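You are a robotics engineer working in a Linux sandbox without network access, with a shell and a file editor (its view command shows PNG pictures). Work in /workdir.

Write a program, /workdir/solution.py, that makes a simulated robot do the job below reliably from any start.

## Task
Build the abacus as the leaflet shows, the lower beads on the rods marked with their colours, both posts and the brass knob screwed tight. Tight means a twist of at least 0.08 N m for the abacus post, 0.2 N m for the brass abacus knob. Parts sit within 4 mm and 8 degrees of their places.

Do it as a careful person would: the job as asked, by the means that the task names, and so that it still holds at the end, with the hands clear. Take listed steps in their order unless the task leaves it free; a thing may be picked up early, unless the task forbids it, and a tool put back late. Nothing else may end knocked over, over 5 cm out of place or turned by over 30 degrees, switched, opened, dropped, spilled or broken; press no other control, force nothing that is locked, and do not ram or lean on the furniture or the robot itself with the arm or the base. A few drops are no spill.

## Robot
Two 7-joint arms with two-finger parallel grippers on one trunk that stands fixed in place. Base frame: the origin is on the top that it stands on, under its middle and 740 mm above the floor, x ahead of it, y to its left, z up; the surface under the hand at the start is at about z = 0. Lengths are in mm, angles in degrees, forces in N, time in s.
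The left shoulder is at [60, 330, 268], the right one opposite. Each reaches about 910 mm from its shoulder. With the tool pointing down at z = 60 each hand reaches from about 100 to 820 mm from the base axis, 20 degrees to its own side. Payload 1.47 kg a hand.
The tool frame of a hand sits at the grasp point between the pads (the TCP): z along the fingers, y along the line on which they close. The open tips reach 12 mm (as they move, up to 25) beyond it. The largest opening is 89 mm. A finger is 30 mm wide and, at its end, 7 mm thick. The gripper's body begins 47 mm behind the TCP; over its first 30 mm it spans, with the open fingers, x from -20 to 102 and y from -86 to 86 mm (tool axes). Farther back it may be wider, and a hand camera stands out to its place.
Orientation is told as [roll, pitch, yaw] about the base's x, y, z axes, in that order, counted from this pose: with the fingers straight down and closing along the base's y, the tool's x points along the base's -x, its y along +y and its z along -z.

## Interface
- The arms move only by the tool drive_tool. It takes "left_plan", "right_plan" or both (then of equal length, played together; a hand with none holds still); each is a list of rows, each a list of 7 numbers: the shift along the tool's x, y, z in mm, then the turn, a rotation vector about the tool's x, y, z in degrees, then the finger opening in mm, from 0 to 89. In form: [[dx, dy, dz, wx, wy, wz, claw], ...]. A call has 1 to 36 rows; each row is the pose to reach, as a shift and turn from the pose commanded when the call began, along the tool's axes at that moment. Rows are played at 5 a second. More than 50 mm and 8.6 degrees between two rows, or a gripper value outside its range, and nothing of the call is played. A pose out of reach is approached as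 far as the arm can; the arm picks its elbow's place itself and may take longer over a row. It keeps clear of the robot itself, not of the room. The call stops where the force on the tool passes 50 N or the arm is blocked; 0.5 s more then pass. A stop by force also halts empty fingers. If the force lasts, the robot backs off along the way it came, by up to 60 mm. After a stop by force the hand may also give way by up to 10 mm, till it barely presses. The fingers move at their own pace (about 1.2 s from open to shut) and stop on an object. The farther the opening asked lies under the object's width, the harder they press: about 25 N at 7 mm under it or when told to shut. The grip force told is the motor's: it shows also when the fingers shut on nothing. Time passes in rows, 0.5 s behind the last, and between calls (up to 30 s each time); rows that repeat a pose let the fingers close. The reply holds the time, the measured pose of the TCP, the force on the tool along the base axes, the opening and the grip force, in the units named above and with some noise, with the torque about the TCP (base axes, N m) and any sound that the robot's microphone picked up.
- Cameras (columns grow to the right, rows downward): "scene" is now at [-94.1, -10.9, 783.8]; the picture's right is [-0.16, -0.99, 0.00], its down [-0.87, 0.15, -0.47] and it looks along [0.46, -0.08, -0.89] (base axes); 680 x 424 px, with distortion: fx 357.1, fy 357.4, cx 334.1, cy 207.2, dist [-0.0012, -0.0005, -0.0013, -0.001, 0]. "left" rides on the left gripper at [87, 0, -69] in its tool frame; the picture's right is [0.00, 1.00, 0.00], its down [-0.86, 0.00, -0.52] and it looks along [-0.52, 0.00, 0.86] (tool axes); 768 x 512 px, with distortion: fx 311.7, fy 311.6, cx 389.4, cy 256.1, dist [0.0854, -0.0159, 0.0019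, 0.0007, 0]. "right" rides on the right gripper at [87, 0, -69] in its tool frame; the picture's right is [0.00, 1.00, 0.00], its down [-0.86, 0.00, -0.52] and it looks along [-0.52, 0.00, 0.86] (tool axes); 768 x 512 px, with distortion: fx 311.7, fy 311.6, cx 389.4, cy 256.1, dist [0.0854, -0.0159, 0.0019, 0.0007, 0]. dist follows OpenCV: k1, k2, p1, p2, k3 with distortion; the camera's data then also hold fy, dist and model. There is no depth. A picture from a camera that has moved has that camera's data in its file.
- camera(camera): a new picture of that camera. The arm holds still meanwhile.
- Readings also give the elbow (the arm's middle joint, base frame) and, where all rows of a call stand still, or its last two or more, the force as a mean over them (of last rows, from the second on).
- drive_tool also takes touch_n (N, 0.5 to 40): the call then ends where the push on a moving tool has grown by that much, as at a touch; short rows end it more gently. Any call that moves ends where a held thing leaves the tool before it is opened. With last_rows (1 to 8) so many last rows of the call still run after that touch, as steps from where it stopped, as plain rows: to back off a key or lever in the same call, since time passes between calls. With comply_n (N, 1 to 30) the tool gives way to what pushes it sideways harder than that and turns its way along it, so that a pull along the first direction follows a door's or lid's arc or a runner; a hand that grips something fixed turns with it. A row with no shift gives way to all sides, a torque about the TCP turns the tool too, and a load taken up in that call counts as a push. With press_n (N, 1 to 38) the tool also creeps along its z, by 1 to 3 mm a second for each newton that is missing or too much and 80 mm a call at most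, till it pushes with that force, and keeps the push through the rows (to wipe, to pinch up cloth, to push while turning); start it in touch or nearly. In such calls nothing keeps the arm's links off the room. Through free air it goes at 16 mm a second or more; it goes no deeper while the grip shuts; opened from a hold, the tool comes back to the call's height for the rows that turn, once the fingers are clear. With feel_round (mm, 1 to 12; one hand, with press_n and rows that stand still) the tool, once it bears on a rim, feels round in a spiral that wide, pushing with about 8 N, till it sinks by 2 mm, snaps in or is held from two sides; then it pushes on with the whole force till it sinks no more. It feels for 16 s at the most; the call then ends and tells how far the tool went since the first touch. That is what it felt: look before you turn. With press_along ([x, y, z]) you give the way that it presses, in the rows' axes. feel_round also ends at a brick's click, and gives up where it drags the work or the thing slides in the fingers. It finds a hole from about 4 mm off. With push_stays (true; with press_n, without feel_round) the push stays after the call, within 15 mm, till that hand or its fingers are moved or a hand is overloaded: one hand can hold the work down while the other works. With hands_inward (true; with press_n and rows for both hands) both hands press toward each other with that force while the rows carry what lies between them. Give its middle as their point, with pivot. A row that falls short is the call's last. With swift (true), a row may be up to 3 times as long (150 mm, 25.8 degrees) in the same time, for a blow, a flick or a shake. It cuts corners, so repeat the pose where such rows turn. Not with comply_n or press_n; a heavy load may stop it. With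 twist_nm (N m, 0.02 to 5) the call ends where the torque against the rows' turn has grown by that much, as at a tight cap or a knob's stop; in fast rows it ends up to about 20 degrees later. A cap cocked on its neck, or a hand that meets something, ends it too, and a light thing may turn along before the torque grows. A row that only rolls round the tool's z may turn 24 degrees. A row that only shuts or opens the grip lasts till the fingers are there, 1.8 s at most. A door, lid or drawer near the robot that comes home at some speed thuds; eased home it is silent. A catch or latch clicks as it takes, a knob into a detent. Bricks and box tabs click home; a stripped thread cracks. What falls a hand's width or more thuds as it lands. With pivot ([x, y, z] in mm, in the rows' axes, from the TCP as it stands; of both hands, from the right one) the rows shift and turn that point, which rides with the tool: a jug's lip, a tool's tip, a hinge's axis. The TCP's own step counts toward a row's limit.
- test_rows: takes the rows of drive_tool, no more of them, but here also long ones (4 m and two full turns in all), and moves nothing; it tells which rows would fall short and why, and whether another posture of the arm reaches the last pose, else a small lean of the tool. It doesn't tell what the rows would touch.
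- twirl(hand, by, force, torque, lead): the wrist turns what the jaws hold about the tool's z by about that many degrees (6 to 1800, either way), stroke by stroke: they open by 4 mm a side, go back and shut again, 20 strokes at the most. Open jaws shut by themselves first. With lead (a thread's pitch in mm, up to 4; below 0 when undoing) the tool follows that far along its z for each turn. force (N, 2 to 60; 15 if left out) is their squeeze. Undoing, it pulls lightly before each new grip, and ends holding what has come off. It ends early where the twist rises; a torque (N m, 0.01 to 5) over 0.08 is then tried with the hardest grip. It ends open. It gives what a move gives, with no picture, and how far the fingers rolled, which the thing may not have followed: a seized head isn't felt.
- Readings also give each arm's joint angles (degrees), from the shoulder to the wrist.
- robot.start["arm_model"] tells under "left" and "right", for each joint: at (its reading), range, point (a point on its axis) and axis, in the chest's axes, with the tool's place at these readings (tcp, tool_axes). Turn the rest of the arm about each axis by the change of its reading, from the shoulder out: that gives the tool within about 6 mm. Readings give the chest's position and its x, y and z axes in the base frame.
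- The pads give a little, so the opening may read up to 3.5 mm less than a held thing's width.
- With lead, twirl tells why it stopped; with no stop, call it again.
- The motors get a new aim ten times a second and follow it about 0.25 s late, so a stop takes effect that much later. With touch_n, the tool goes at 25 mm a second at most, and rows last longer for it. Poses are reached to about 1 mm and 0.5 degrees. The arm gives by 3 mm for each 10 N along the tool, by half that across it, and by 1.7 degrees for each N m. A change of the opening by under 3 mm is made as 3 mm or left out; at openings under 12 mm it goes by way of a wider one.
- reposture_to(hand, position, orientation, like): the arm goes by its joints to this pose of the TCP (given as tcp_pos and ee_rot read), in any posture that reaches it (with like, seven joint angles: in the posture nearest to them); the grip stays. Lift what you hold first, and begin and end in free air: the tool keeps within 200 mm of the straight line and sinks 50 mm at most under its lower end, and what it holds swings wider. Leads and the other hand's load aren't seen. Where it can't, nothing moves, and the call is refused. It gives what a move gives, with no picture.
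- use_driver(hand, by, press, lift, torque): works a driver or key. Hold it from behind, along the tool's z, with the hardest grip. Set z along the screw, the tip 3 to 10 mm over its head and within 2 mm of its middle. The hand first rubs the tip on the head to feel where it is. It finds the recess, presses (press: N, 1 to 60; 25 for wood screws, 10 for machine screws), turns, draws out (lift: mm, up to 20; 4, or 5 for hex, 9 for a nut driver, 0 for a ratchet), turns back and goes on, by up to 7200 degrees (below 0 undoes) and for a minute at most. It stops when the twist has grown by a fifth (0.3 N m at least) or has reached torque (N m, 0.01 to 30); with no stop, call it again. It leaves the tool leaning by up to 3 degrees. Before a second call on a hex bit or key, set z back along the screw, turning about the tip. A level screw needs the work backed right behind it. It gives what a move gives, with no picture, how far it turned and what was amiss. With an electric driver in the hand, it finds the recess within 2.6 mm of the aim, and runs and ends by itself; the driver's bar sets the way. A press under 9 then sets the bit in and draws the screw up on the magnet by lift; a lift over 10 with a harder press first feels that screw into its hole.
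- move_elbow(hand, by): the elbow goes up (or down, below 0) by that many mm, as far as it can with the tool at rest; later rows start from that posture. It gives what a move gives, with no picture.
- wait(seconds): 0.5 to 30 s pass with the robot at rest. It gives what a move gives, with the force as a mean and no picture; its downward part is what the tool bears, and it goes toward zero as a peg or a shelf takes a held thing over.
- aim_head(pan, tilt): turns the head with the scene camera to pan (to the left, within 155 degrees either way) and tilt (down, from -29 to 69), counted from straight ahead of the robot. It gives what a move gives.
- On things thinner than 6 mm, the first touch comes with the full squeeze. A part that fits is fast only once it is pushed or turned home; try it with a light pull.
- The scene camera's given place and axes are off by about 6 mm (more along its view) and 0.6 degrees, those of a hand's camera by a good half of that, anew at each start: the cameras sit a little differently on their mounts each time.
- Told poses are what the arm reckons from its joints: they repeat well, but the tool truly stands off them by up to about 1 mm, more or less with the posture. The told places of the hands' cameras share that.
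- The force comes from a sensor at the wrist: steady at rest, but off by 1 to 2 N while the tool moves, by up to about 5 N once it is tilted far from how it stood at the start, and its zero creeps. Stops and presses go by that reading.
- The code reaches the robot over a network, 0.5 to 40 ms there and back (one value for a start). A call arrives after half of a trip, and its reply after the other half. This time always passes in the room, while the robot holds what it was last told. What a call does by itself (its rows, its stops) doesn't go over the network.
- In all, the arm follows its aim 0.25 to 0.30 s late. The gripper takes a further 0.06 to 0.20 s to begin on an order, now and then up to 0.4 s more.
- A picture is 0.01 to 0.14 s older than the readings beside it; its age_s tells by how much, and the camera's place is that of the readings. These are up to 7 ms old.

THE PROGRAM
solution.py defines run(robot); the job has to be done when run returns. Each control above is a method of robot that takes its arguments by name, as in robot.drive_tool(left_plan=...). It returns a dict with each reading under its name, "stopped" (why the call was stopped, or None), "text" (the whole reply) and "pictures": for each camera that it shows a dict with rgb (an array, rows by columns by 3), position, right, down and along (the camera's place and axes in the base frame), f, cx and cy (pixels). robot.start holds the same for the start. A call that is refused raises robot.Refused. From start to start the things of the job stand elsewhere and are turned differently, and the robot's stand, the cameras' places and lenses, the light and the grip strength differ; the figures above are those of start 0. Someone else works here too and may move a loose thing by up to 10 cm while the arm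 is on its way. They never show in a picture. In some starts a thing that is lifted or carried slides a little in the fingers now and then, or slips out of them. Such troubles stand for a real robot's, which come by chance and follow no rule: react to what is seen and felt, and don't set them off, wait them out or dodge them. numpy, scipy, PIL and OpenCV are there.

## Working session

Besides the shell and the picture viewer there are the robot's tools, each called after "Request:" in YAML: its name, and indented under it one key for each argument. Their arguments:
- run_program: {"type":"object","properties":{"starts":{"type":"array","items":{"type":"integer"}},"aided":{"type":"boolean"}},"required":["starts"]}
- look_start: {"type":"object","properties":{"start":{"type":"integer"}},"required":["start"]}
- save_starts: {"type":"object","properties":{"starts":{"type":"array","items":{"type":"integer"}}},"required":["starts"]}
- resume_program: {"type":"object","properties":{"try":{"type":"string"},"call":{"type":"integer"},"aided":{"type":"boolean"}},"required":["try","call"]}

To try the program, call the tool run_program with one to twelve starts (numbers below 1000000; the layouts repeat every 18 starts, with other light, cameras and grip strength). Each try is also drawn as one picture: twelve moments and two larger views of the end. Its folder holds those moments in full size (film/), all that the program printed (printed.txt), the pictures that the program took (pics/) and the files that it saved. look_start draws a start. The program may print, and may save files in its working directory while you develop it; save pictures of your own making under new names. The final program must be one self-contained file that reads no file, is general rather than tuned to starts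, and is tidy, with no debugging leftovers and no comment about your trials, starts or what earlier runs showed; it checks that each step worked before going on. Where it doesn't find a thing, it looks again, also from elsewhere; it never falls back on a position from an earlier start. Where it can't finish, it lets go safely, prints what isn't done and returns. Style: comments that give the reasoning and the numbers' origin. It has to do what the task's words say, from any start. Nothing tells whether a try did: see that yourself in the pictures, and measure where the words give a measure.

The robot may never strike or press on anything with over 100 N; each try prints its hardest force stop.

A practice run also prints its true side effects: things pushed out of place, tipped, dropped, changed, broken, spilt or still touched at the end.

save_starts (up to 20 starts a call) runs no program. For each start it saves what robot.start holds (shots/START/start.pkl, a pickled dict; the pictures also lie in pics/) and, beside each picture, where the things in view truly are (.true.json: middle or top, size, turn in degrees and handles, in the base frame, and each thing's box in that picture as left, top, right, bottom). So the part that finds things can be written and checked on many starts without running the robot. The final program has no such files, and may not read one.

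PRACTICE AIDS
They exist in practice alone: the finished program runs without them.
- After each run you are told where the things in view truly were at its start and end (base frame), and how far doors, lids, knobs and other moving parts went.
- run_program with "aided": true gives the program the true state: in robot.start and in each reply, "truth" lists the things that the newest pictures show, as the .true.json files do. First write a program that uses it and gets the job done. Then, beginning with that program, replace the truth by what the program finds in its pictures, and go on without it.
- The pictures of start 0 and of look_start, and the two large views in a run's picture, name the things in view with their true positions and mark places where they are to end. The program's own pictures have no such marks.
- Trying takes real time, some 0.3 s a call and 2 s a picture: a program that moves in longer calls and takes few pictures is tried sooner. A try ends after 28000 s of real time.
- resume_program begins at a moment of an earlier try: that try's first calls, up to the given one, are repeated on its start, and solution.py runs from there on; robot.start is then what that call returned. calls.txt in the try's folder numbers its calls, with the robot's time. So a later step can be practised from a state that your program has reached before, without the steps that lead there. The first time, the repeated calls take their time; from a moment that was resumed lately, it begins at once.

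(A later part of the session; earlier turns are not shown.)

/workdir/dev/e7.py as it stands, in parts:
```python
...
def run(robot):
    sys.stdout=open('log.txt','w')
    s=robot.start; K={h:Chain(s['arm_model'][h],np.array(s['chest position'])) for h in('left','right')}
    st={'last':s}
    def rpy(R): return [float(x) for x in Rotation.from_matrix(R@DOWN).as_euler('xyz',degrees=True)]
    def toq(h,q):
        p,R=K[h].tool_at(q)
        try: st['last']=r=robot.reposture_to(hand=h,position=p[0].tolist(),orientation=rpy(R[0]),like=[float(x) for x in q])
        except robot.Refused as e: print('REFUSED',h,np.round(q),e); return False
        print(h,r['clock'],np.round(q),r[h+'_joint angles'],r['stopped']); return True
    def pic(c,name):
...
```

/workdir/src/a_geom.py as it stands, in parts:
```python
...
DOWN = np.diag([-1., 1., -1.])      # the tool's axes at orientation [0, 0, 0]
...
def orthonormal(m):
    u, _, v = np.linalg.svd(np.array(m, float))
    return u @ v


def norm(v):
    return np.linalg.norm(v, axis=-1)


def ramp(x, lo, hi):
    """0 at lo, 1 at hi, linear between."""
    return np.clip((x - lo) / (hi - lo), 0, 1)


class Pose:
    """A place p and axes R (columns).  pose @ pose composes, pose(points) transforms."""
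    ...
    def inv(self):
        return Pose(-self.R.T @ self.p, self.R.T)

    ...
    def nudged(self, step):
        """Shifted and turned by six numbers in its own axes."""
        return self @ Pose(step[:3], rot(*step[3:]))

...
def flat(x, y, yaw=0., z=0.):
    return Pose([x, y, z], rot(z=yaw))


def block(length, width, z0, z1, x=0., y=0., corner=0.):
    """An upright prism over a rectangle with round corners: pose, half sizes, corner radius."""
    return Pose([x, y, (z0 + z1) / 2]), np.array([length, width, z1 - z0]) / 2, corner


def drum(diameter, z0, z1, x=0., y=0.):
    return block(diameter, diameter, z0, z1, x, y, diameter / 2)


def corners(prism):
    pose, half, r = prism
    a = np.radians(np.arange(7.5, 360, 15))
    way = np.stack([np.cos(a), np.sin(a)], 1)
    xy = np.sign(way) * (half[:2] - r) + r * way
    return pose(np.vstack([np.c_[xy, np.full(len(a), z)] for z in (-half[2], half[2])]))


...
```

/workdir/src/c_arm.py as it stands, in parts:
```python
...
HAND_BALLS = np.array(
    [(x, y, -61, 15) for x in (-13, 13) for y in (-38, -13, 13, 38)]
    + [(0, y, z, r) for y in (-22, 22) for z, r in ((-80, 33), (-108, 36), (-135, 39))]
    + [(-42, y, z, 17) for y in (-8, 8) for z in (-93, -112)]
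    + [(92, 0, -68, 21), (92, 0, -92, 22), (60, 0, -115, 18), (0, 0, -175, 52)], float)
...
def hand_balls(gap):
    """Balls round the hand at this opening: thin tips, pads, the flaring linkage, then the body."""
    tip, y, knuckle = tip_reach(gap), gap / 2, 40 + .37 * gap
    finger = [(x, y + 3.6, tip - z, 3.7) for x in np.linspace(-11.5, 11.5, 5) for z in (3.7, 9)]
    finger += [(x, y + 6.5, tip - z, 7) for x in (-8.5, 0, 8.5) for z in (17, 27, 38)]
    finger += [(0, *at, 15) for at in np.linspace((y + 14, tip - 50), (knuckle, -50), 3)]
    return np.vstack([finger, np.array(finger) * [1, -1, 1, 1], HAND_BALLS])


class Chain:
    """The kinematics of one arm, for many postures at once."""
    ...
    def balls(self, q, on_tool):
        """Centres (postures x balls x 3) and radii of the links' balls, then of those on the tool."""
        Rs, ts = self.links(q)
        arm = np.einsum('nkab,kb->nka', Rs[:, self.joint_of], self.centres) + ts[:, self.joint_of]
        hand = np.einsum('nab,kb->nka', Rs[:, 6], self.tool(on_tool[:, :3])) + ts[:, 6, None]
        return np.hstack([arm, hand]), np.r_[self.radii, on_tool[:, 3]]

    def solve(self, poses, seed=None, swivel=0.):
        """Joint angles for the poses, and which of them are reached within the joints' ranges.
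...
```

Request:
run_program:
  starts: [2,3,5,8,9,12,13,17]
  aided: true

```text
start 2: the program ran to its end; ended at 59 s after 46 calls; force stops 0; side effects: none; picture: runs/009_start2/film.png
truly, at the start (base frame, mm): toy abacus base middle [413.0, -140.0, 103.0], turned 97.0 degrees; green abacus bead middle [-32.0, 118.0, 10.0], turned 83.0 degrees; green abacus bead middle [178.0, 119.0, 10.0], turned -96.0 degrees; green abacus bead middle [302.0, -429.0, 10.0], turned 109.0 degrees; green abacus bead middle [291.0, 65.0, 10.0], turned -143.0 degrees; yellow abacus bead middle [260.0, -172.0, 10.0], turned -118.0 degrees; yellow abacus bead middle [296.0, -53.0, 10.0], turned -43.0 degrees; yellow abacus bead middle [173.0, -17.0, 10.0], turned -44.0 degrees; blue abacus bead middle [331.0, 133.0, 10.0], turned 73.0 degrees; blue abacus bead middle [281.0, -266.0, 10.0], turned -9.0 degrees; blue abacus bead middle [104.0, 230.0, 10.0], turned 96.0 degrees; blue abacus bead middle [278.0, 314.0, 10.0], turned 70.0 degrees; red abacus bead middle [220.0, -439.0, 10.0], turned -114.0 degrees; red abacus bead middle [62.0, -64.0, 10.0], turned 170.0 degrees; red abacus bead middle [402.0, 98.0, 10.0], turned -93.0 degrees; white abacus beam middle [483.0, 197.0, 6.0], turned -167.0 degrees
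truly, at the end (base frame, mm): toy abacus base middle [413.0, -140.0, 103.0], turned 97.0 degrees; green abacus bead middle [-32.0, 118.0, 10.0], turned 83.0 degrees; green abacus bead middle [178.0, 119.0, 10.0], turned -96.0 degrees; green abacus bead middle [302.0, -429.0, 10.0], turned 109.0 degrees; green abacus bead middle [291.0, 65.0, 10.0], turned -143.0 degrees; yellow abacus bead middle [260.0, -172.0, 10.0], turned -118.0 degrees; yellow abacus bead middle [296.0, -53.0, 10.0], turned -43.0 degrees; yellow abacus bead middle [173.0, -17.0, 10.0], turned -44.0 degrees; blue abacus bead middle [331.0, 133.0, 10.0], turned 73.0 degrees; blue abacus bead middle [281.0, -266.0, 10.0], turned -9.0 degrees; blue abacus bead middle [104.0, 230.0, 10.0], turned 96.0 degrees; blue abacus bead middle [278.0, 314.0, 10.0], turned 70.0 degrees; red abacus bead middle [62.0, -64.0, 10.0], turned 170.0 degrees; red abacus bead middle [402.0, 98.0, 10.0], turned -93.0 degrees; white abacus beam middle [483.0, 197.0, 6.0], turned -167.0 degrees; black abacus rail middle [394.0, -560.0, 7.0], turned -17.0 degrees

start 3: the program ran to its end; ended at 59 s after 46 calls; force stops 0; side effects: none; picture: runs/009_start3/film.png
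truly, at the start (base frame, mm): toy abacus base middle [398.0, -176.0, 103.0], turned 6.0 degrees; green abacus bead middle [396.0, 116.0, 10.0], turned -138.0 degrees; green abacus bead middle [159.0, -151.0, 10.0], turned 68.0 degrees; green abacus bead middle [117.0, -533.0, 10.0], turned 75.0 degrees; green abacus bead middle [346.0, -42.0, 10.0], turned -144.0 degrees; yellow abacus bead middle [371.0, -323.0, 10.0], turned -36.0 degrees; yellow abacus bead middle [292.0, -304.0, 10.0], turned 25.0 degrees; yellow abacus bead middle [234.0, -240.0, 10.0], turned 155.0 degrees; yellow abacus bead middle [194.0, -5.0, 10.0], turned 64.0 degrees; blue abacus bead middle [484.0, -23.0, 10.0], turned 124.0 degrees; blue abacus bead middle [223.0, -319.0, 10.0], turned 127.0 degrees; blue abacus bead middle [232.0, -169.0, 10.0], turned 60.0 degrees; blue abacus bead middle [353.0, 17.0, 10.0], turned 175.0 degrees; red abacus bead middle [334.0, -423.0, 10.0], turned -160.0 degrees; red abacus bead middle [121.0, 44.0, 10.0], turned -162.0 degrees; red abacus bead middle [320.0, 220.0, 10.0], turned -168.0 degrees
truly, at the end (base frame, mm): toy abacus base middle [398.0, -176.0, 103.0], turned 6.0 degrees; green abacus bead middle [396.0, 116.0, 10.0], turned -138.0 degrees; green abacus bead middle [159.0, -151.0, 10.0], turned 68.0 degrees; green abacus bead middle [346.0, -42.0, 10.0], turned -144.0 degrees; yellow abacus bead middle [371.0, -323.0, 10.0], turned -36.0 degrees; yellow abacus bead middle [292.0, -304.0, 10.0], turned 25.0 degrees; yellow abacus bead middle [234.0, -240.0, 10.0], turned 155.0 degrees; yellow abacus bead middle [194.0, -5.0, 10.0], turned 64.0 degrees; blue abacus bead middle [484.0, -23.0, 10.0], turned 124.0 degrees; blue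 abacus bead middle [223.0, -319.0, 10.0], turned 127.0 degrees; blue abacus bead middle [232.0, -169.0, 10.0], turned 60.0 degrees; blue abacus bead middle [353.0, 17.0, 10.0], turned 175.0 degrees; red abacus bead middle [334.0, -423.0, 10.0], turned -160.0 degrees; red abacus bead middle [121.0, 44.0, 10.0], turned -162.0 degrees; red abacus bead middle [320.0, 220.0, 10.0], turned -168.0 degrees; white abacus beam middle [493.0, 142.0, 6.0], turned 83.0 degrees

start 5: the program ran to its end; ended at 58 s after 46 calls; force stops 0; side effects: none; picture: runs/009_start5/film.png
truly, at the start (base frame, mm): toy abacus base middle [297.0, -86.0, 103.0], turned -91.0 degrees; green abacus bead middle [180.0, -2.0, 10.0], turned 47.0 degrees; green abacus bead middle [118.0, -121.0, 10.0], turned 133.0 degrees; green abacus bead middle [203.0, -337.0, 10.0], turned -102.0 degrees; green abacus bead middle [435.0, -13.0, 10.0], turned 56.0 degrees; yellow abacus bead middle [163.0, -200.0, 10.0], turned 12.0 degrees; yellow abacus bead middle [386.0, -418.0, 10.0], turned 78.0 degrees; yellow abacus bead middle [347.0, 140.0, 10.0], turned -41.0 degrees; blue abacus bead middle [357.0, 78.0, 10.0], turned -78.0 degrees; blue abacus bead middle [135.0, -267.0, 10.0], turned 145.0 degrees; blue abacus bead middle [156.0, 195.0, 10.0], turned 118.0 degrees; blue abacus bead middle [87.0, 45.0, 10.0], turned -179.0 degrees; red abacus bead middle [477.0, -383.0, 10.0], turned 89.0 degrees; red abacus bead middle [257.0, 102.0, 10.0], turned 85.0 degrees; red abacus bead middle [251.0, 157.0, 10.0], turned -10.0 degrees; white abacus beam middle [426.0, -182.0, 6.0], turned 86.0 degrees
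truly, at the end (base frame, mm): toy abacus base middle [297.0, -86.0, 103.0], turned -91.0 degrees; green abacus bead middle [180.0, -2.0, 10.0], turned 47.0 degrees; green abacus bead middle [118.0, -121.0, 10.0], turned 133.0 degrees; green abacus bead middle [203.0, -337.0, 10.0], turned -102.0 degrees; green abacus bead middle [435.0, -13.0, 10.0], turned 56.0 degrees; yellow abacus bead middle [163.0, -200.0, 10.0], turned 12.0 degrees; yellow abacus bead middle [154.0, -445.0, 10.0], turned 2.0 degrees; yellow abacus bead middle [386.0, -418.0, 10.0], turned 78.0 degrees; yellow abacus bead middle [347.0, 140.0, 10.0], turned -41.0 degrees; blue abacus bead middle [357.0, 78.0, 10.0], turned -78.0 degrees; blue abacus bead middle [135.0, -267.0, 10.0], turned 145.0 degrees; blue abacus bead middle [156.0, 195.0, 10.0], turned 118.0 degrees; blue abacus bead middle [87.0, 45.0, 10.0], turned -179.0 degrees; red abacus bead middle [477.0, -383.0, 10.0], turned 89.0 degrees; red abacus bead middle [257.0, 102.0, 10.0], turned 85.0 degrees; red abacus bead middle [251.0, 157.0, 10.0], turned -10.0 degrees

start 8: the program ran to its end; ended at 58 s after 46 calls; force stops 0; side effects: none; picture: runs/009_start8/film.png
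truly, at the start (base frame, mm): toy abacus base middle [436.0, -206.0, 103.0], turned -94.0 degrees; green abacus bead middle [547.0, -232.0, 10.0], turned 116.0 degrees; green abacus bead middle [295.0, -306.0, 10.0], turned 138.0 degrees; green abacus bead middle [204.0, -461.0, 10.0], turned 103.0 degrees; green abacus bead middle [357.0, -53.0, 10.0], turned 96.0 degrees; yellow abacus bead middle [523.0, -586.0, 10.0], turned -21.0 degrees; yellow abacus bead middle [254.0, -374.0, 10.0], turned 34.0 degrees; yellow abacus bead middle [178.0, -392.0, 10.0], turned 135.0 degrees; yellow abacus bead middle [118.0, 58.0, 10.0], turned -67.0 degrees; blue abacus bead middle [273.0, -50.0, 10.0], turned -98.0 degrees; blue abacus bead middle [233.0, -255.0, 10.0], turned 175.0 degrees; blue abacus bead middle [319.0, 16.0, 10.0], turned 171.0 degrees; blue abacus bead middle [246.0, -110.0, 10.0], turned -6.0 degrees; red abacus bead middle [338.0, -175.0, 10.0], turned 30.0 degrees; red abacus bead middle [528.0, -47.0, 10.0], turned -5.0 degrees; red abacus bead middle [537.0, -158.0, 10.0], turned 153.0 degrees
truly, at the end (base frame, mm): toy abacus base middle [436.0, -206.0, 103.0], turned -94.0 degrees; green abacus bead middle [547.0, -232.0, 10.0], turned 116.0 degrees; green abacus bead middle [295.0, -306.0, 10.0], turned 138.0 degrees; green abacus bead middle [357.0, -53.0, 10.0], turned 96.0 degrees; yellow abacus bead middle [523.0, -586.0, 10.0], turned -21.0 degrees; yellow abacus bead middle [254.0, -374.0, 10.0], turned 34.0 degrees; yellow abacus bead middle [118.0, 58.0, 10.0], turned -67.0 degrees; blue abacus bead middle [273.0, -50.0, 10.0], turned -98.0 degrees; blue abacus bead middle [233.0, -255.0, 10.0], turned 175.0 degrees; blue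 abacus bead middle [319.0, 16.0, 10.0], turned 171.0 degrees; blue abacus bead middle [246.0, -110.0, 10.0], turned -6.0 degrees; red abacus bead middle [338.0, -175.0, 10.0], turned 30.0 degrees; red abacus bead middle [528.0, -47.0, 10.0], turned -5.0 degrees; red abacus bead middle [537.0, -158.0, 10.0], turned 153.0 degrees; white abacus beam middle [469.0, 67.0, 6.0], turned -92.0 degrees; black abacus rail middle [382.0, -527.0, 7.0], turned 99.0 degrees

start 9: the program ran to its end; ended at 40 s after 33 calls; force stops 0; side effects: none; picture: runs/009_start9/film.png
truly, at the start (base frame, mm): toy abacus base middle [457.0, 389.0, 103.0], turned 180.0 degrees; green abacus bead middle [544.0, 211.0, 10.0], turned -62.0 degrees; green abacus bead middle [230.0, 217.0, 10.0], turned -163.0 degrees; green abacus bead middle [327.0, 174.0, 10.0], turned 90.0 degrees; green abacus bead middle [308.0, 512.0, 10.0], turned 116.0 degrees; yellow abacus bead middle [393.0, -232.0, 10.0], turned 169.0 degrees; yellow abacus bead middle [96.0, -57.0, 10.0], turned 31.0 degrees; yellow abacus bead middle [289.0, 70.0, 10.0], turned -68.0 degrees; yellow abacus bead middle [215.0, 294.0, 10.0], turned -127.0 degrees; blue abacus bead middle [525.0, 53.0, 10.0], turned -1.0 degrees; blue abacus bead middle [474.0, 248.0, 10.0], turned 86.0 degrees; blue abacus bead middle [396.0, 201.0, 10.0], turned -9.0 degrees; red abacus bead middle [148.0, 48.0, 10.0], turned -23.0 degrees; red abacus bead middle [418.0, 588.0, 10.0], turned 157.0 degrees; white abacus beam middle [522.0, 613.0, 6.0], turned 115.0 degrees; black abacus rail middle [341.0, -103.0, 7.0], turned -14.0 degrees
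truly, at the end (base frame, mm): toy abacus base middle [457.0, 389.0, 103.0], turned 180.0 degrees; green abacus bead middle [544.0, 211.0, 10.0], turned -62.0 degrees; green abacus bead middle [230.0, 217.0, 10.0], turned -163.0 degrees; green abacus bead middle [327.0, 174.0, 10.0], turned 90.0 degrees; green abacus bead middle [308.0, 512.0, 10.0], turned 116.0 degrees; yellow abacus bead middle [393.0, -232.0, 10.0], turned 169.0 degrees; yellow abacus bead middle [96.0, -57.0, 10.0], turned 31.0 degrees; yellow abacus bead middle [289.0, 70.0, 10.0], turned -68.0 degrees; yellow abacus bead middle [215.0, 294.0, 10.0], turned -127.0 degrees; blue abacus bead middle [525.0, 53.0, 10.0], turned -1.0 degrees; blue abacus bead middle [474.0, 248.0, 10.0], turned 86.0 degrees; blue abacus bead middle [396.0, 201.0, 10.0], turned -9.0 degrees; red abacus bead middle [148.0, 48.0, 10.0], turned -23.0 degrees; red abacus bead middle [418.0, 588.0, 10.0], turned 157.0 degrees; red abacus bead middle [225.0, 557.0, 10.0], turned 144.0 degrees; white abacus beam middle [522.0, 613.0, 6.0], turned 115.0 degrees

start 12: the program ran to its end; ended at 58 s after 46 calls; force stops 0; side effects: none; picture: runs/009_start12/film.png
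truly, at the start (base frame, mm): toy abacus base middle [410.0, -80.0, 103.0], turned -90.0 degrees; green abacus bead middle [535.0, -140.0, 10.0], turned 175.0 degrees; green abacus bead middle [354.0, 202.0, 10.0], turned -17.0 degrees; green abacus bead middle [407.0, -404.0, 10.0], turned 106.0 degrees; green abacus bead middle [177.0, 263.0, 10.0], turned -91.0 degrees; yellow abacus bead middle [295.0, -155.0, 10.0], turned 4.0 degrees; yellow abacus bead middle [205.0, -427.0, 10.0], turned 81.0 degrees; yellow abacus bead middle [218.0, -173.0, 10.0], turned -172.0 degrees; yellow abacus bead middle [545.0, 166.0, 10.0], turned 82.0 degrees; blue abacus bead middle [429.0, 114.0, 10.0], turned 19.0 degrees; blue abacus bead middle [316.0, -310.0, 10.0], turned 63.0 degrees; blue abacus bead middle [170.0, 164.0, 10.0], turned 172.0 degrees; blue abacus bead middle [327.0, 49.0, 10.0], turned 21.0 degrees; red abacus bead middle [447.0, -237.0, 10.0], turned 169.0 degrees; red abacus bead middle [341.0, 292.0, 10.0], turned 41.0 degrees; red abacus bead middle [265.0, 309.0, 10.0], turned 98.0 degrees
truly, at the end (base frame, mm): toy abacus base middle [410.0, -80.0, 103.0], turned -90.0 degrees; green abacus bead middle [535.0, -140.0, 10.0], turned 175.0 degrees; green abacus bead middle [354.0, 202.0, 10.0], turned -17.0 degrees; green abacus bead middle [407.0, -404.0, 10.0], turned 106.0 degrees; green abacus bead middle [177.0, 263.0, 10.0], turned -91.0 degrees; yellow abacus bead middle [295.0, -155.0, 10.0], turned 4.0 degrees; yellow abacus bead middle [218.0, -173.0, 10.0], turned -172.0 degrees; yellow abacus bead middle [545.0, 166.0, 10.0], turned 82.0 degrees; blue abacus bead middle [429.0, 114.0, 10.0], turned 19.0 degrees; blue abacus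 bead middle [316.0, -310.0, 10.0], turned 63.0 degrees; blue abacus bead middle [170.0, 164.0, 10.0], turned 172.0 degrees; blue abacus bead middle [327.0, 49.0, 10.0], turned 21.0 degrees; red abacus bead middle [447.0, -237.0, 10.0], turned 169.0 degrees; red abacus bead middle [341.0, 292.0, 10.0], turned 41.0 degrees; red abacus bead middle [265.0, 309.0, 10.0], turned 98.0 degrees; white abacus beam middle [484.0, 11.0, 6.0], turned -92.0 degrees

start 13: the program ran to its end; ended at 58 s after 46 calls; force stops 0; side effects: none; picture: runs/009_start13/film.png
truly, at the start (base frame, mm): toy abacus base middle [344.0, -90.0, 103.0], turned -80.0 degrees; green abacus bead middle [120.0, -180.0, 10.0], turned 81.0 degrees; green abacus bead middle [42.0, -125.0, 10.0], turned -60.0 degrees; green abacus bead middle [380.0, -302.0, 10.0], turned 179.0 degrees; green abacus bead middle [85.0, 30.0, 10.0], turned 123.0 degrees; yellow abacus bead middle [55.0, -247.0, 10.0], turned 58.0 degrees; yellow abacus bead middle [222.0, 187.0, 10.0], turned 13.0 degrees; blue abacus bead middle [147.0, 135.0, 10.0], turned -14.0 degrees; blue abacus bead middle [219.0, 311.0, 10.0], turned -133.0 degrees; blue abacus bead middle [242.0, -115.0, 10.0], turned -171.0 degrees; red abacus bead middle [170.0, -104.0, 10.0], turned -137.0 degrees; red abacus bead middle [38.0, 133.0, 10.0], turned 126.0 degrees; red abacus bead middle [150.0, 62.0, 10.0], turned 153.0 degrees; white abacus beam middle [369.0, 137.0, 6.0], turned 98.0 degrees; black abacus rail middle [287.0, -341.0, 7.0], turned -90.0 degrees; abacus post middle [370.0, -360.0, 94.0], turned -90.0 degrees
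truly, at the end (base frame, mm): toy abacus base middle [344.0, -90.0, 103.0], turned -80.0 degrees; green abacus bead middle [120.0, -180.0, 10.0], turned 81.0 degrees; green abacus bead middle [42.0, -125.0, 10.0], turned -60.0 degrees; green abacus bead middle [380.0, -302.0, 10.0], turned 179.0 degrees; green abacus bead middle [85.0, 30.0, 10.0], turned 123.0 degrees; yellow abacus bead middle [201.0, -454.0, 10.0], turned 30.0 degrees; yellow abacus bead middle [55.0, -247.0, 10.0], turned 58.0 degrees; yellow abacus bead middle [222.0, 187.0, 10.0], turned 13.0 degrees; blue abacus bead middle [147.0, 135.0, 10.0], turned -14.0 degrees; blue abacus bead middle [219.0, 311.0, 10.0], turned -133.0 degrees; blue abacus bead middle [242.0, -115.0, 10.0], turned -171.0 degrees; red abacus bead middle [170.0, -104.0, 10.0], turned -137.0 degrees; red abacus bead middle [38.0, 133.0, 10.0], turned 126.0 degrees; red abacus bead middle [150.0, 62.0, 10.0], turned 153.0 degrees; white abacus beam middle [369.0, 137.0, 6.0], turned 98.0 degrees; black abacus rail middle [287.0, -341.0, 7.0], turned -90.0 degrees

start 17: the program ran to its end; ended at 57 s after 46 calls; force stops 0; side effects: none; picture: runs/009_start17/film.png
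truly, at the start (base frame, mm): toy abacus base middle [423.0, 152.0, 103.0], turned -83.0 degrees; green abacus bead middle [265.0, 400.0, 10.0], turned 65.0 degrees; green abacus bead middle [180.0, 42.0, 10.0], turned 126.0 degrees; green abacus bead middle [537.0, -48.0, 10.0], turned -9.0 degrees; green abacus bead middle [311.0, 252.0, 10.0], turned -90.0 degrees; yellow abacus bead middle [315.0, -42.0, 10.0], turned -156.0 degrees; yellow abacus bead middle [110.0, -99.0, 10.0], turned -40.0 degrees; yellow abacus bead middle [303.0, 109.0, 10.0], turned -54.0 degrees; yellow abacus bead middle [345.0, 317.0, 10.0], turned 16.0 degrees; blue abacus bead middle [226.0, 118.0, 10.0], turned 162.0 degrees; blue abacus bead middle [543.0, 125.0, 10.0], turned 88.0 degrees; blue abacus bead middle [147.0, 238.0, 10.0], turned -112.0 degrees; red abacus bead middle [87.0, 14.0, 10.0], turned -14.0 degrees; red abacus bead middle [428.0, 573.0, 10.0], turned -157.0 degrees; white abacus beam middle [461.0, 404.0, 6.0], turned 44.0 degrees; black abacus rail middle [299.0, -306.0, 7.0], turned 38.0 degrees
truly, at the end (base frame, mm): toy abacus base middle [423.0, 152.0, 103.0], turned -83.0 degrees; green abacus bead middle [265.0, 400.0, 10.0], turned 65.0 degrees; green abacus bead middle [180.0, 42.0, 10.0], turned 126.0 degrees; green abacus bead middle [537.0, -48.0, 10.0], turned -9.0 degrees; green abacus bead middle [311.0, 252.0, 10.0], turned -90.0 degrees; yellow abacus bead middle [315.0, -42.0, 10.0], turned -156.0 degrees; yellow abacus bead middle [110.0, -99.0, 10.0], turned -40.0 degrees; yellow abacus bead middle [303.0, 109.0, 10.0], turned -54.0 degrees; yellow abacus bead middle [345.0, 317.0, 10.0], turned 16.0 degrees; blue abacus bead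 middle [226.0, 118.0, 10.0], turned 162.0 degrees; blue abacus bead middle [543.0, 125.0, 10.0], turned 88.0 degrees; blue abacus bead middle [147.0, 238.0, 10.0], turned -112.0 degrees; red abacus bead middle [87.0, 14.0, 10.0], turned -14.0 degrees; red abacus bead middle [428.0, 573.0, 10.0], turned -157.0 degrees; white abacus beam middle [461.0, 404.0, 6.0], turned 44.0 degrees; black abacus rail middle [299.0, -306.0, 7.0], turned 38.0 degrees
```

```bash
cd /workdir && grep -c REFUSED runs/009_*/log.txt; cat runs/009_start3/log.txt | cut -c1-170; cat > src/b_vision.py <<'E'
# ------------------------------------------------------------------------------------ vision

# The hand's camera in the tool's axes (columns: the picture's right, down and along).
MOUNT = Pose([87, 0, -69], np.array([[0, -.855, -.5186], [1, 0, 0], [0, -.5186, .855]]))
# Every layout of the stand leaves at least this much of the table before the robot.
NEAR_TABLE = flat(330, 0), np.array([330., 400.])


class View:
    """A picture with its lens and place, and maps of how much each pixel looks like each material."""

    def __init__(self, picture, table, robot=None):
        self.rgb = picture['rgb'].astype(np.float32)
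        self.focal = np.array([picture['f'], picture.get('fy', picture['f'])])
        self.middle = np.array([picture['cx'], picture['cy']])
        self.dist = np.array(picture.get('dist', np.zeros(5)), float)
        self.pose = Pose(picture['position'], orthonormal([picture[k] for k in ('right', 'down', 'along')]).T)
        self.tool = None
        self.table = table

    def prepare(self, robot):
        """Masks the robot (balls, Solids) and grades the pixels against the table's own colour."""
        height, width = self.rgb.shape[:2]
        grid = np.stack(np.meshgrid(np.arange(1.5, width, 4), np.arange(1.5, height, 4)), -1)
        rays = self.rays(grid)
        centres, radii = robot
        centres = (centres - self.pose.p).astype(np.float32)
        along = rays.astype(np.float32) @ centres.T
        masked = ((along > 0) & ((centres ** 2).sum(1) - along ** 2 < radii ** 2)).any(-1)
        self.free = cv2.resize(1 - masked.astype(np.float32), (width, height))

        # The light's colour and the exposure drop out when a pixel is compared with the table.
        soft = cv2.GaussianBlur(self.rgb, (0, 0), .7)
        ground = self.pose.p + rays * (self.pose.p[2] / np.maximum(-rays[..., 2:], 1e-3))
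        wood = soft[2::4, 2::4][:len(grid), :grid.shape[1]]
        pose, half = self.table
        on_table = (np.abs(pose.inv()(ground)[..., :2]) < half).all(-1) & ~masked
        warm = (wood[..., 0] > 1.25 * wood[..., 2]) & (wood.sum(-1) > 120)
        if (on_table & warm).sum() > 200:
            warm &= on_table
        wood = np.median(wood[warm], 0) if warm.any() else np.array([160., 130., 85.])
        red, green, blue = cv2.split(np.log((soft + 8) / (wood.astype(np.float32) + 8)))
        light = (red + green) / 2
        u = red - green
        v = blue - green - .16 * light      # the table's shadows are yellower by this slope
        tones = {'red': ramp(u, .35, .7),
                 'green': ramp(u, -.2, -.45) * ramp(v, .45, .25),
                 'blue': ramp(v, .45, .75) * ramp(u, -.15, -.35)}
        plain = 1 - np.maximum(np.maximum(tones['red'], tones['green']), tones['blue'])
        tones['yellow'] = ramp(v, -.1, -.28) * ramp(light, -1.6, -1.1) * plain
        tones['white'] = ramp(v, .06, .16) * ramp(light, -.55, -.25) * plain
        tones['dark'] = ramp(v - light, .8, 1.3) * plain
        tones['bright'] = 1 - tones['dark']
        tones['table'] = np.clip(plain - tones['yellow'] - tones['white'] - tones['dark'], 0, 1)
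        self.tones, self.light, self.soft = tones, light, soft
        return self

    def rays(self, pixels):
        lens = np.array([[self.focal[0], 0, self.middle[0]], [0, self.focal[1], self.middle[1]], [0, 0, 1]])
        xy = cv2.undistortPoints(pixels.reshape(-1, 1, 2), lens, self.dist).reshape(pixels.shape)
        rays = np.concatenate([xy, np.ones_like(xy[..., :1])], -1) @ self.pose.R.T
        return rays / norm(rays)[..., None]

    def project(self, points, camera=None):
        """Pixels of points; what lies behind or far aside lands outside the picture."""
        q = (camera or self.pose).inv()(points)
        depth = np.maximum(q[..., 2], 1)
        x, y = q[..., 0] / depth, q[..., 1] / depth
        r = np.minimum(x * x + y * y, 3.5)
        k1, k2, p1, p2, k3 = self.dist
        gain = 1 + r * (k1 + r * (k2 + r * k3))
        return np.stack([x * gain + 2 * p1 * x * y + p2 * (r + 2 * x * x),
                         y * gain + 2 * p2 * x * y + p1 * (r + 2 * y * y)], -1).clip(-9, 9) * self.focal + self.middle

    @staticmethod
    def sample(image, pixels):
        return cv2.remap(image, np.atleast_3d(pixels).astype(np.float32), None, cv2.INTER_LINEAR)

    def outline(self, vertices, pose):
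        """Points (in the part's axes) round the outline of a convex piece, their pixels and outward normals."""
        q = (self.pose.inv() @ pose)(vertices)
        if q[:, 2].min() < 15:
            return np.zeros((0, 3)), np.zeros((0, 2)), np.zeros((0, 2))
        plane = q[:, :2] / q[:, 2:] * self.focal
        hull = cv2.convexHull(plane.astype(np.float32), returnPoints=False)[:, 0]
        after = np.roll(hull, -1)
        side = plane[after] - plane[hull]
        ends = np.cumsum(norm(side))
        at = np.arange(1, ends[-1], np.clip(ends[-1] / 40, 1.5, 5))
        k = np.searchsorted(ends, at)
        share = 1 - (ends[k] - at) / norm(side)[k]
        points = vertices[hull[k]] + share[:, None] * (vertices[after[k]] - vertices[hull[k]])
        return points, self.project(pose(points)), side[k][:, ::-1] * [1, -1] / norm(side)[k, None]

    def edges(self, pixels, normals, tone, reach):
        """Where, along each normal, the material ends: offsets in pixels, weights, and what was in view."""
        steps = np.arange(-reach - 2, reach + 2.1, .5)
        at = pixels[:, None] + steps[:, None] * normals[:, None]
        material, colour = self.sample(self.tones[tone], at), self.sample(self.soft, at)
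        # The tone says which edge is meant; the plain colour's slope places it without bias.
        score = ramp(material[:, :-8] - material[:, 8:], .15, .6) * norm(colour[:, 5:-3] - colour[:, 3:-5])
        score *= 1 - .4 * (steps[4:-4] / reach) ** 2
        k = score[:, 1:-1].argmax(1) + 1
        a, b, c = (score[np.arange(len(k)), k + j] for j in (-1, 0, 1))
        peak = (b >= a) & (b >= c) & (b > 3)
        offsets = steps[4 + k] + .25 * peak * (c - a) / np.maximum(2 * b - a - c, 1e-6)
        seen = self.sample(self.free, pixels[:, None])[:, 0] > .99
        return offsets, peak * seen * np.minimum(b / 12, 1), seen


def fit(pieces, pose, views, free, reach=6, mount=None):
    """Lays a part's outlines on the edges in the views.

    pieces: (vertices, tone) of convex pieces.  free: how far the pose may be off, along and about
    its own axes (0: fixed).  mount: the same for the camera, where that is to be calibrated too.
    Returns the pose, the share of the visible outline that found its edge, and the camera's correction.
    """
    spread = np.r_[free, np.zeros(6) if mount is None else mount]
    active = np.flatnonzero(spread)
    told = [view.pose for view in views]
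    x, support = np.zeros(12), 0.
    for radius in (reach, max(reach / 2, 2.5), 2.5, 2):
        marks, visible, total = [], 0, 0
        for view, camera in zip(views, told):
            view.pose = camera.nudged(x[6:])
            found = []
            for vertices, tone in pieces:
                points, pixels, normals = view.outline(vertices, pose.nudged(x[:6]))
                total += len(points)
                if len(points):
                    offsets, weights, seen = view.edges(pixels, normals, tone, radius)
                    visible += seen.sum()
                    found.append(np.c_[points, normals, (pixels * normals).sum(1) + offsets, weights][weights > 0])
            view.pose = camera
            marks.append(np.vstack(found + [np.zeros((0, 7))]))
        weights = np.concatenate([m[:, 6] for m in marks])
        if len(weights) < 8:
            return pose, 0., np.zeros(6)

        def misses(x):
            part = pose.nudged(x[:6])
            return np.concatenate([(view.project(part(m[:, :3]), camera.nudged(x[6:])) * m[:, 3:5]).sum(1) - m[:, 5]
                                   for view, camera, m in zip(views, told, marks)])

        miss = misses(x)
        if len(active):
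            J = np.stack([(misses(x + .02 * np.eye(12)[k]) - miss) / .02 for k in active], 1)
            step = np.zeros(len(active))
            for scale in (radius, radius / 2, radius / 4, radius / 4):      # stray edges fade out step by step
                w = weights / (1 + ((miss + J @ step) / scale) ** 2) ** 2
                step = -np.linalg.solve(J.T * w @ J + np.diag(spread[active] ** -2),
                                        J.T * w @ miss + x[active] / spread[active] ** 2)
            x[active] += step
            miss = miss + J @ step
        support = (np.abs(miss) < 1.2).sum() / max(visible, total / 3)
    return pose.nudged(x[:6]), support, x[6:]

E
cat > tmp/dv.py <<'E'
import pickle,sys,glob,os,time
for f in ('a_geom','b_vision','c_arm'): exec(open(f'/workdir/src/{f}.py').read())
np.set_printoptions(suppress=True,precision=2,linewidth=160)
S0=pickle.load(open('/workdir/shots/0/start.pkl','rb'))
CH={h:Chain(S0['arm_model'][h],np.array(S0['chest position'])) for h in('left','right')}
def toolpose(r,h): return Pose(r[h+'_tcp_pos'],Rotation.from_euler('xyz',r[h+'_ee_rot'],degrees=True).as_matrix()@DOWN)
def load(f,table=NEAR_TABLE):
    d=pickle.load(open(f,'rb')); v=View(d['pic'],table); r=d['read']; C=[];Rr=[]
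    if 'left_tcp_pos' in r:
      for h in CH:
        own=np.linalg.norm(v.pose.p-r[h+'_tcp_pos'])<130
        hb=hand_balls(r[h+'_finger_gap'])
        if own: hb=hb[:-len(HAND_BALLS)]
        c,rad=CH[h].balls(r[h+'_joint angles'],hb); C.append(c[0]); Rr.append(rad+1.5)
      C=np.vstack(C); Rr=np.concatenate(Rr); k=np.linalg.norm(C-v.pose.p,axis=1)>Rr; C=C[k]; Rr=Rr[k]
    else: C=np.zeros((0,3)); Rr=np.zeros(0)
    return v.prepare((C,Rr))
COL={'red':(0,0,255),'green':(0,200,0),'blue':(255,60,0),'yellow':(0,230,255),'white':(255,255,255),'dark':(0,0,0),'table':(110,130,140)}
def classes(v):
    im=sum(v.tones[k][...,None]*np.array(c) for k,c in COL.items()); im=im*(v.free[...,None])+(1-v.free[...,None])*(im*.5+np.array([100,0,100]))
    return im.clip(0,255).astype(np.uint8)
def bgr(v,g=.7): return (255*(v.rgb[:,:,::-1]/255)**g).astype(np.uint8).copy()
def draw(im,v,pieces,pose,col=(255,0,255),s=1,o=(0,0)):
    for vert,t in pieces:
        _,px,n=v.outline(vert,pose)
        for p in px: cv2.circle(im,(int(round((p[0]-o[0]+.5)*s-.5)),int(round((p[1]-o[1]+.5)*s-.5))),0 if s<2 else 1,col,-1)
def sheet(ims,out,cols=2,size=(768,512)):
    ims=[cv2.resize(i,size) if i.shape[1::-1]!=size else i for i in ims]
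    while len(ims)%cols: ims.append(ims[0]*0)
    cv2.imwrite(out,np.vstack([np.hstack(ims[j:j+cols]) for j in range(0,len(ims),cols)]))
E
cat > tmp/t1.py <<'E'
exec(open('/workdir/tmp/dv.py').read())
ims=[]
for f in ('009_start2/s-20','009_start13/s20','009_start17/s20','009_start9/pl','009_start5/cr1','009_start12/cl2'):
    t=time.time(); v=load(f'runs/{f}.pkl'); print(time.time()-t); ims+=[bgr(v),classes(v)]
sheet(ims,'tmp/a.png',4,(510,340))
E
python3 tmp/t1.py
```

```text
runs/009_start12/log.txt:0
runs/009_start13/log.txt:0
runs/009_start17/log.txt:0
runs/009_start2/log.txt:0
runs/009_start3/log.txt:0
runs/009_start5/log.txt:0
runs/009_start8/log.txt:0
runs/009_start9/log.txt:0
left 3.8 [  0. -25.   0.  85.   0. 120.   0.] [-1.4, -25.1, 0.9, 85.0, 0.2, 120.0, -0.5] None
right 6.8 [  0. -25.   0.  85.   0. 120.   0.] [0.0, -25.0, -0.1, 85.0, 0.1, 120.0, 0.1] None
left 16.6 [  0. -10.   0.  35.   0.  40.   0.] [-1.8, -10.1, 0.9, 35.1, 1.1, 39.9, -0.3] None
right 20.0 [  24.  -21.    0.  127.    0.   73. -135.] [25.4, -21.0, -0.7, 127.7, -0.3, 73.2, -134.7] None
right 31.7 [ 24. -21.   0. 127.   0.  73.   0.] [24.1, -20.8, 0.3, 127.4, 0.2, 73.3, -0.1] None
right 33.4 [  0. -25.   0.  85.   0. 120.   0.] [0.4, -25.3, -0.4, 85.3, 0.0, 119.6, -0.1] None
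right 35.9 [  0. -10.   0.  35.   0.  40.   0.] [-7.8, -10.4, 3.7, 35.7, 5.7, 39.7, -2.0] None
left 39.8 [ 56.  28.   0.  69.  -0.  83. 135.] [56.6, 28.0, -0.4, 69.3, 0.1, 82.9, 135.0] None
left 51.5 [56. 28.  0. 69. -0. 83.  0.] [54.8, 27.9, 2.2, 69.2, -1.1, 83.1, 0.6] None
left 53.6 [  0. -25.   0.  85.   0. 120.   0.] [0.2, -25.1, -0.2, 85.1, -0.1, 119.9, -0.1] None
left 56.2 [  0. -10.   0.  35.   0.  40.   0.] [2.1, -9.3, -1.0, 33.5, -1.6, 41.2, 0.6] None
0.05682539939880371
0.025650978088378906
0.020652055740356445
0.038804054260253906
0.02598404884338379
0.02312326431274414
```

View /workdir/tmp/a.png

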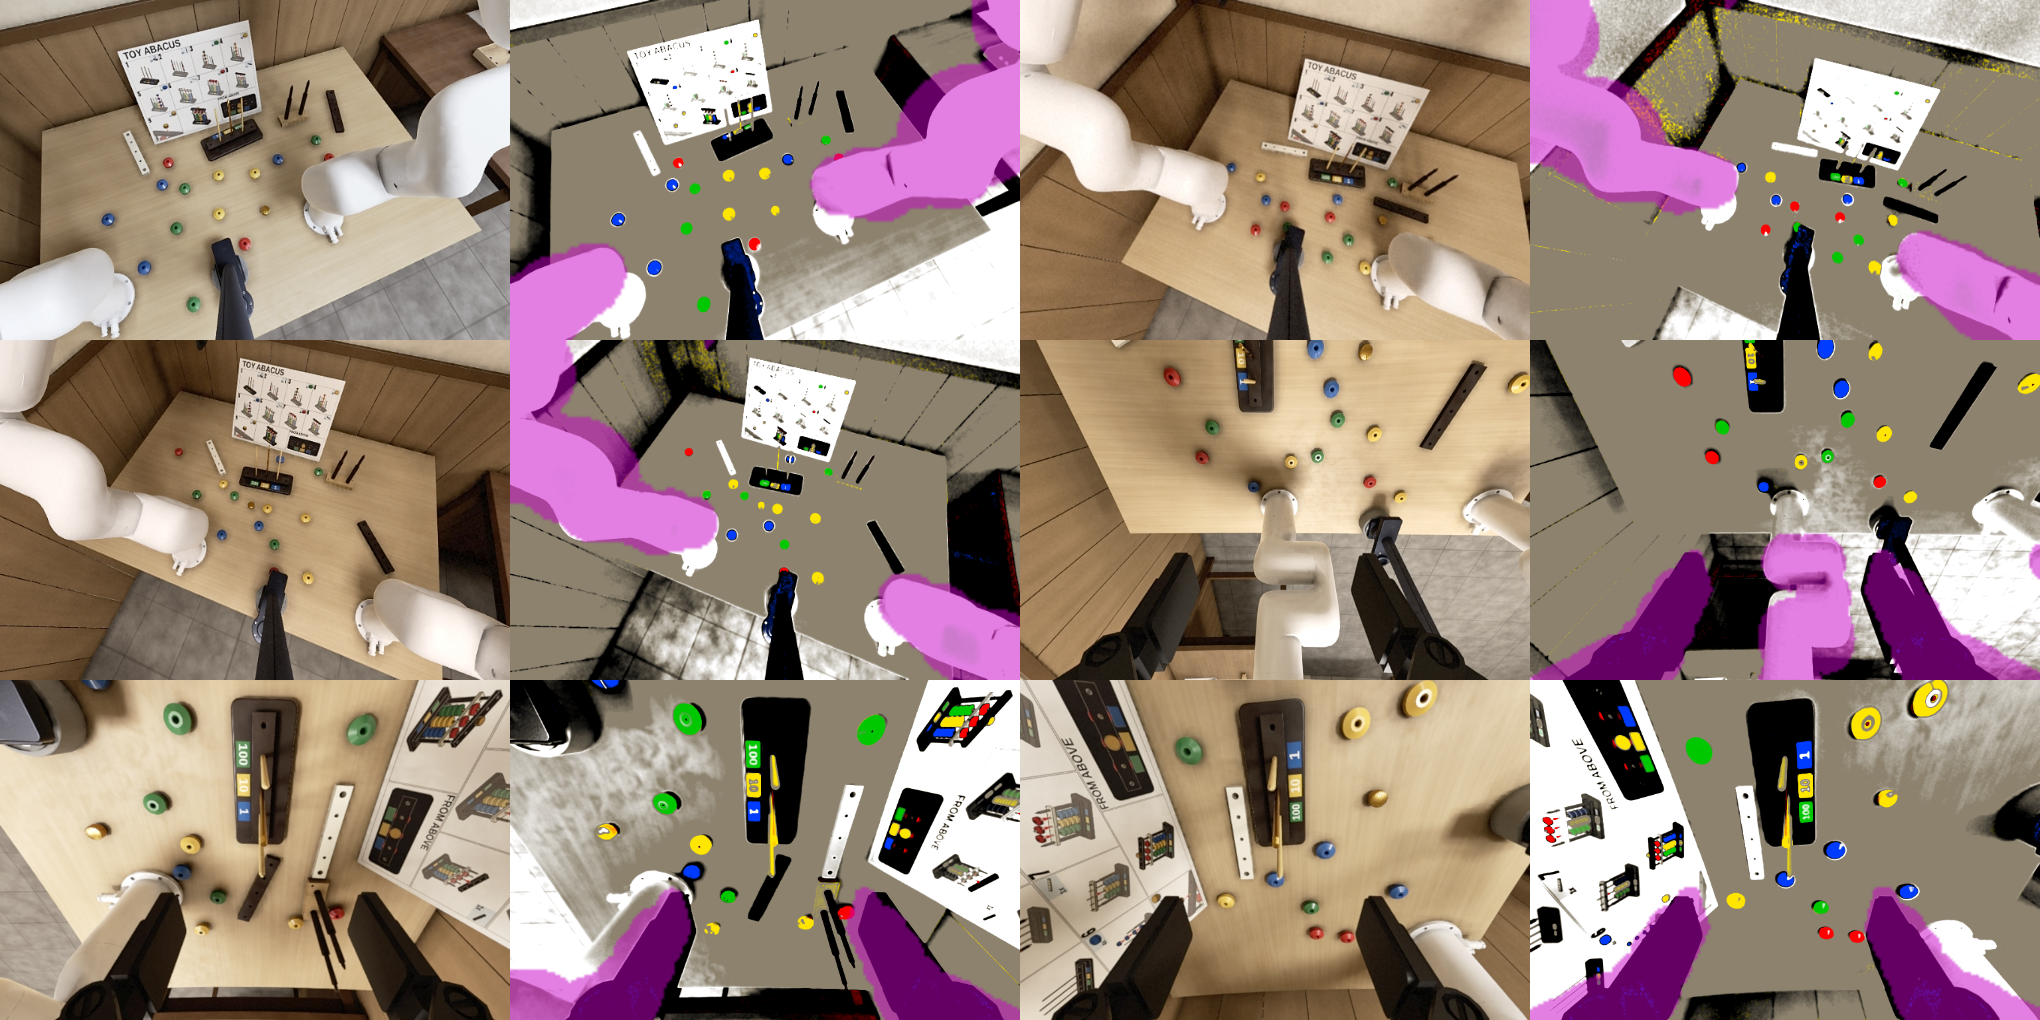

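```bash
cd /workdir && sed -i "s/ramp(v, .06, .16)/ramp(v, .08, .2)/" src/b_vision.py && python3 - <<'E'
import re
s=open('/workdir/src/c_arm.py').read()
s=s.replace("finger += [(x, y + 6.5, tip - z, 7) for x in (-8.5, 0, 8.5) for z in (17, 27, 38)]","finger += [(x, y + 6.5, tip - z, 7) for x in (-9, 0, 9) for z in (17, 26, 35, 44)]")
open('/workdir/src/c_arm.py','w').write(s)
E
cat > tmp/t2.py <<'E'
exec(open('/workdir/tmp/dv.py').read())
from scipy.optimize import least_squares
N=dict(L=220,W=90,H=14,cr=10,lw=36,lh=22,ly=-31,lp=44,rp=44,rd=6,tip=192,cone=8,td=2,bd=6,bt=206,hp=81,hd=7,sz=32)
def pieces(d):
    P=[(corners(block(d['L'],d['W'],0,d['H'],corner=d['cr'])),'dark')]
    P+=[(corners(block(d['lw'],d['lh'],d['H'],d['H']+.2,x=k*d['lp'],y=d['ly'])),'bright') for k in(-1,0,1)]
    P+=[(np.vstack([corners(drum(d['rd'],32,d['tip']-d['cone'],x=k*d['rp'])),corners(drum(d['td'],40,d['tip'],x=k*d['rp']))]),'yellow') for k in(-1,1)]
    P+=[(corners(drum(d['bd'],32,d['bt'])),'yellow')]
    return P
sets=[]
for dd in sorted(glob.glob('runs/009_*')):
    b=[t for t in pickle.load(open(dd+'/truth.pk','rb')) if 'base' in t['name']][0]
    for h in'lr':
        if not os.path.exists(f'{dd}/c{h}0.pkl'): continue
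        V=[load(f'{dd}/c{h}{k}.pkl') for k in range(4)]
        p0=flat(*b['centre'][:2],b['yaw']); t=time.time()
        p,sup,m=fit(pieces(N)[:4],p0,V,[5,5,0,0,0,3],8,[3,3,4,.4,.4,.4])
        print(dd[-7:],h,p.p-p0.p,round(p.yaw-p0.yaw,2),round(sup,2),m,round(time.time()-t,2))
        for v in V: v.pose=v.pose.nudged(m)
        sets.append((V,p))
pickle.dump(None,open('/dev/null','wb'))
ims=[]
for V,p in (sets[3],sets[8],sets[12]):
  for v in V[:2]:
    c=v.project(p([0,0,60])); o=(int(c[0]-150),int(c[1]-120)); im=cv2.warpAffine(bgr(v),np.array([[2.5,0,-o[0]*2.5+.75],[0,2.5,-o[1]*2.5+.75]]),(768,600),flags=cv2.INTER_CUBIC)
    draw(im,v,pieces(N),p,s=2.5,o=o); ims.append(im)
sheet(ims,'tmp/a.png',2,(768,600))
E
python3 tmp/t2.py
```

```text
start12 l [-0.07  1.5   0.  ] -0.15 0.62 [ 2.35 -3.34  1.33 -0.22  0.17  0.01] 0.04
start12 r [1.6  1.45 0.  ] 0.06 0.6 [-0.9  -3.17  1.22 -0.01 -0.1  -0.03] 0.03
start13 l [ 1.3  -0.84  0.  ] 0.57 0.64 [-2.07  0.1  -4.55 -0.12 -0.43 -0.18] 0.03
start13 r [1.4  0.78 0.  ] 0.47 0.64 [ 1.16  1.72 -1.61 -0.38  0.05 -0.  ] 0.03
start17 l [-0.3  -0.64  0.  ] -0.33 0.63 [ 1.37  1.41 -5.46 -0.57  0.22  0.09] 0.03
start17 r [ 0.37 -0.33  0.  ] -0.07 0.69 [-1.55  1.96  0.9  -0.5  -0.09 -0.01] 0.03
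_start2 l [-1.52 -0.52  0.  ] -0.3 0.6 [-0.94  1.54 -1.75 -0.49  0.11  0.08] 0.03
_start2 r [-0.56  0.05  0.  ] -0.76 0.63 [-0.    0.32 -8.94 -0.27  0.07  0.03] 0.03
_start3 l [-0.37  1.42  0.  ] 0.39 0.75 [ -1.     1.43 -10.84  -0.14   0.06   0.07] 0.04
_start3 r [0.9  1.52 0.  ] -0.24 0.71 [ -1.98   3.51 -14.55  -0.3    0.04   0.08] 0.03
_start5 l [ 3.41 -0.94  0.  ] 0.43 0.63 [-0.18 -0.2   2.71 -0.56 -0.28 -0.15] 0.03
_start5 r [ 2.28 -1.28  0.  ] 0.38 0.59 [-2.58 -0.96  1.28 -0.41 -0.19 -0.02] 0.03
_start8 l [-0.4  -0.91  0.  ] 0.33 0.75 [ 3.52 -4.97  8.65 -0.28  0.   -0.1 ] 0.03
_start8 r [ 1.36 -0.02  0.  ] 0.07 0.72 [ 2.16 -1.62  1.81 -0.56 -0.07 -0.11] 0.04
_start9 l [-0.21 -0.75  0.  ] -0.27 0.66 [ 1.09 -1.37 -8.6   0.28  0.08  0.01] 0.03
```

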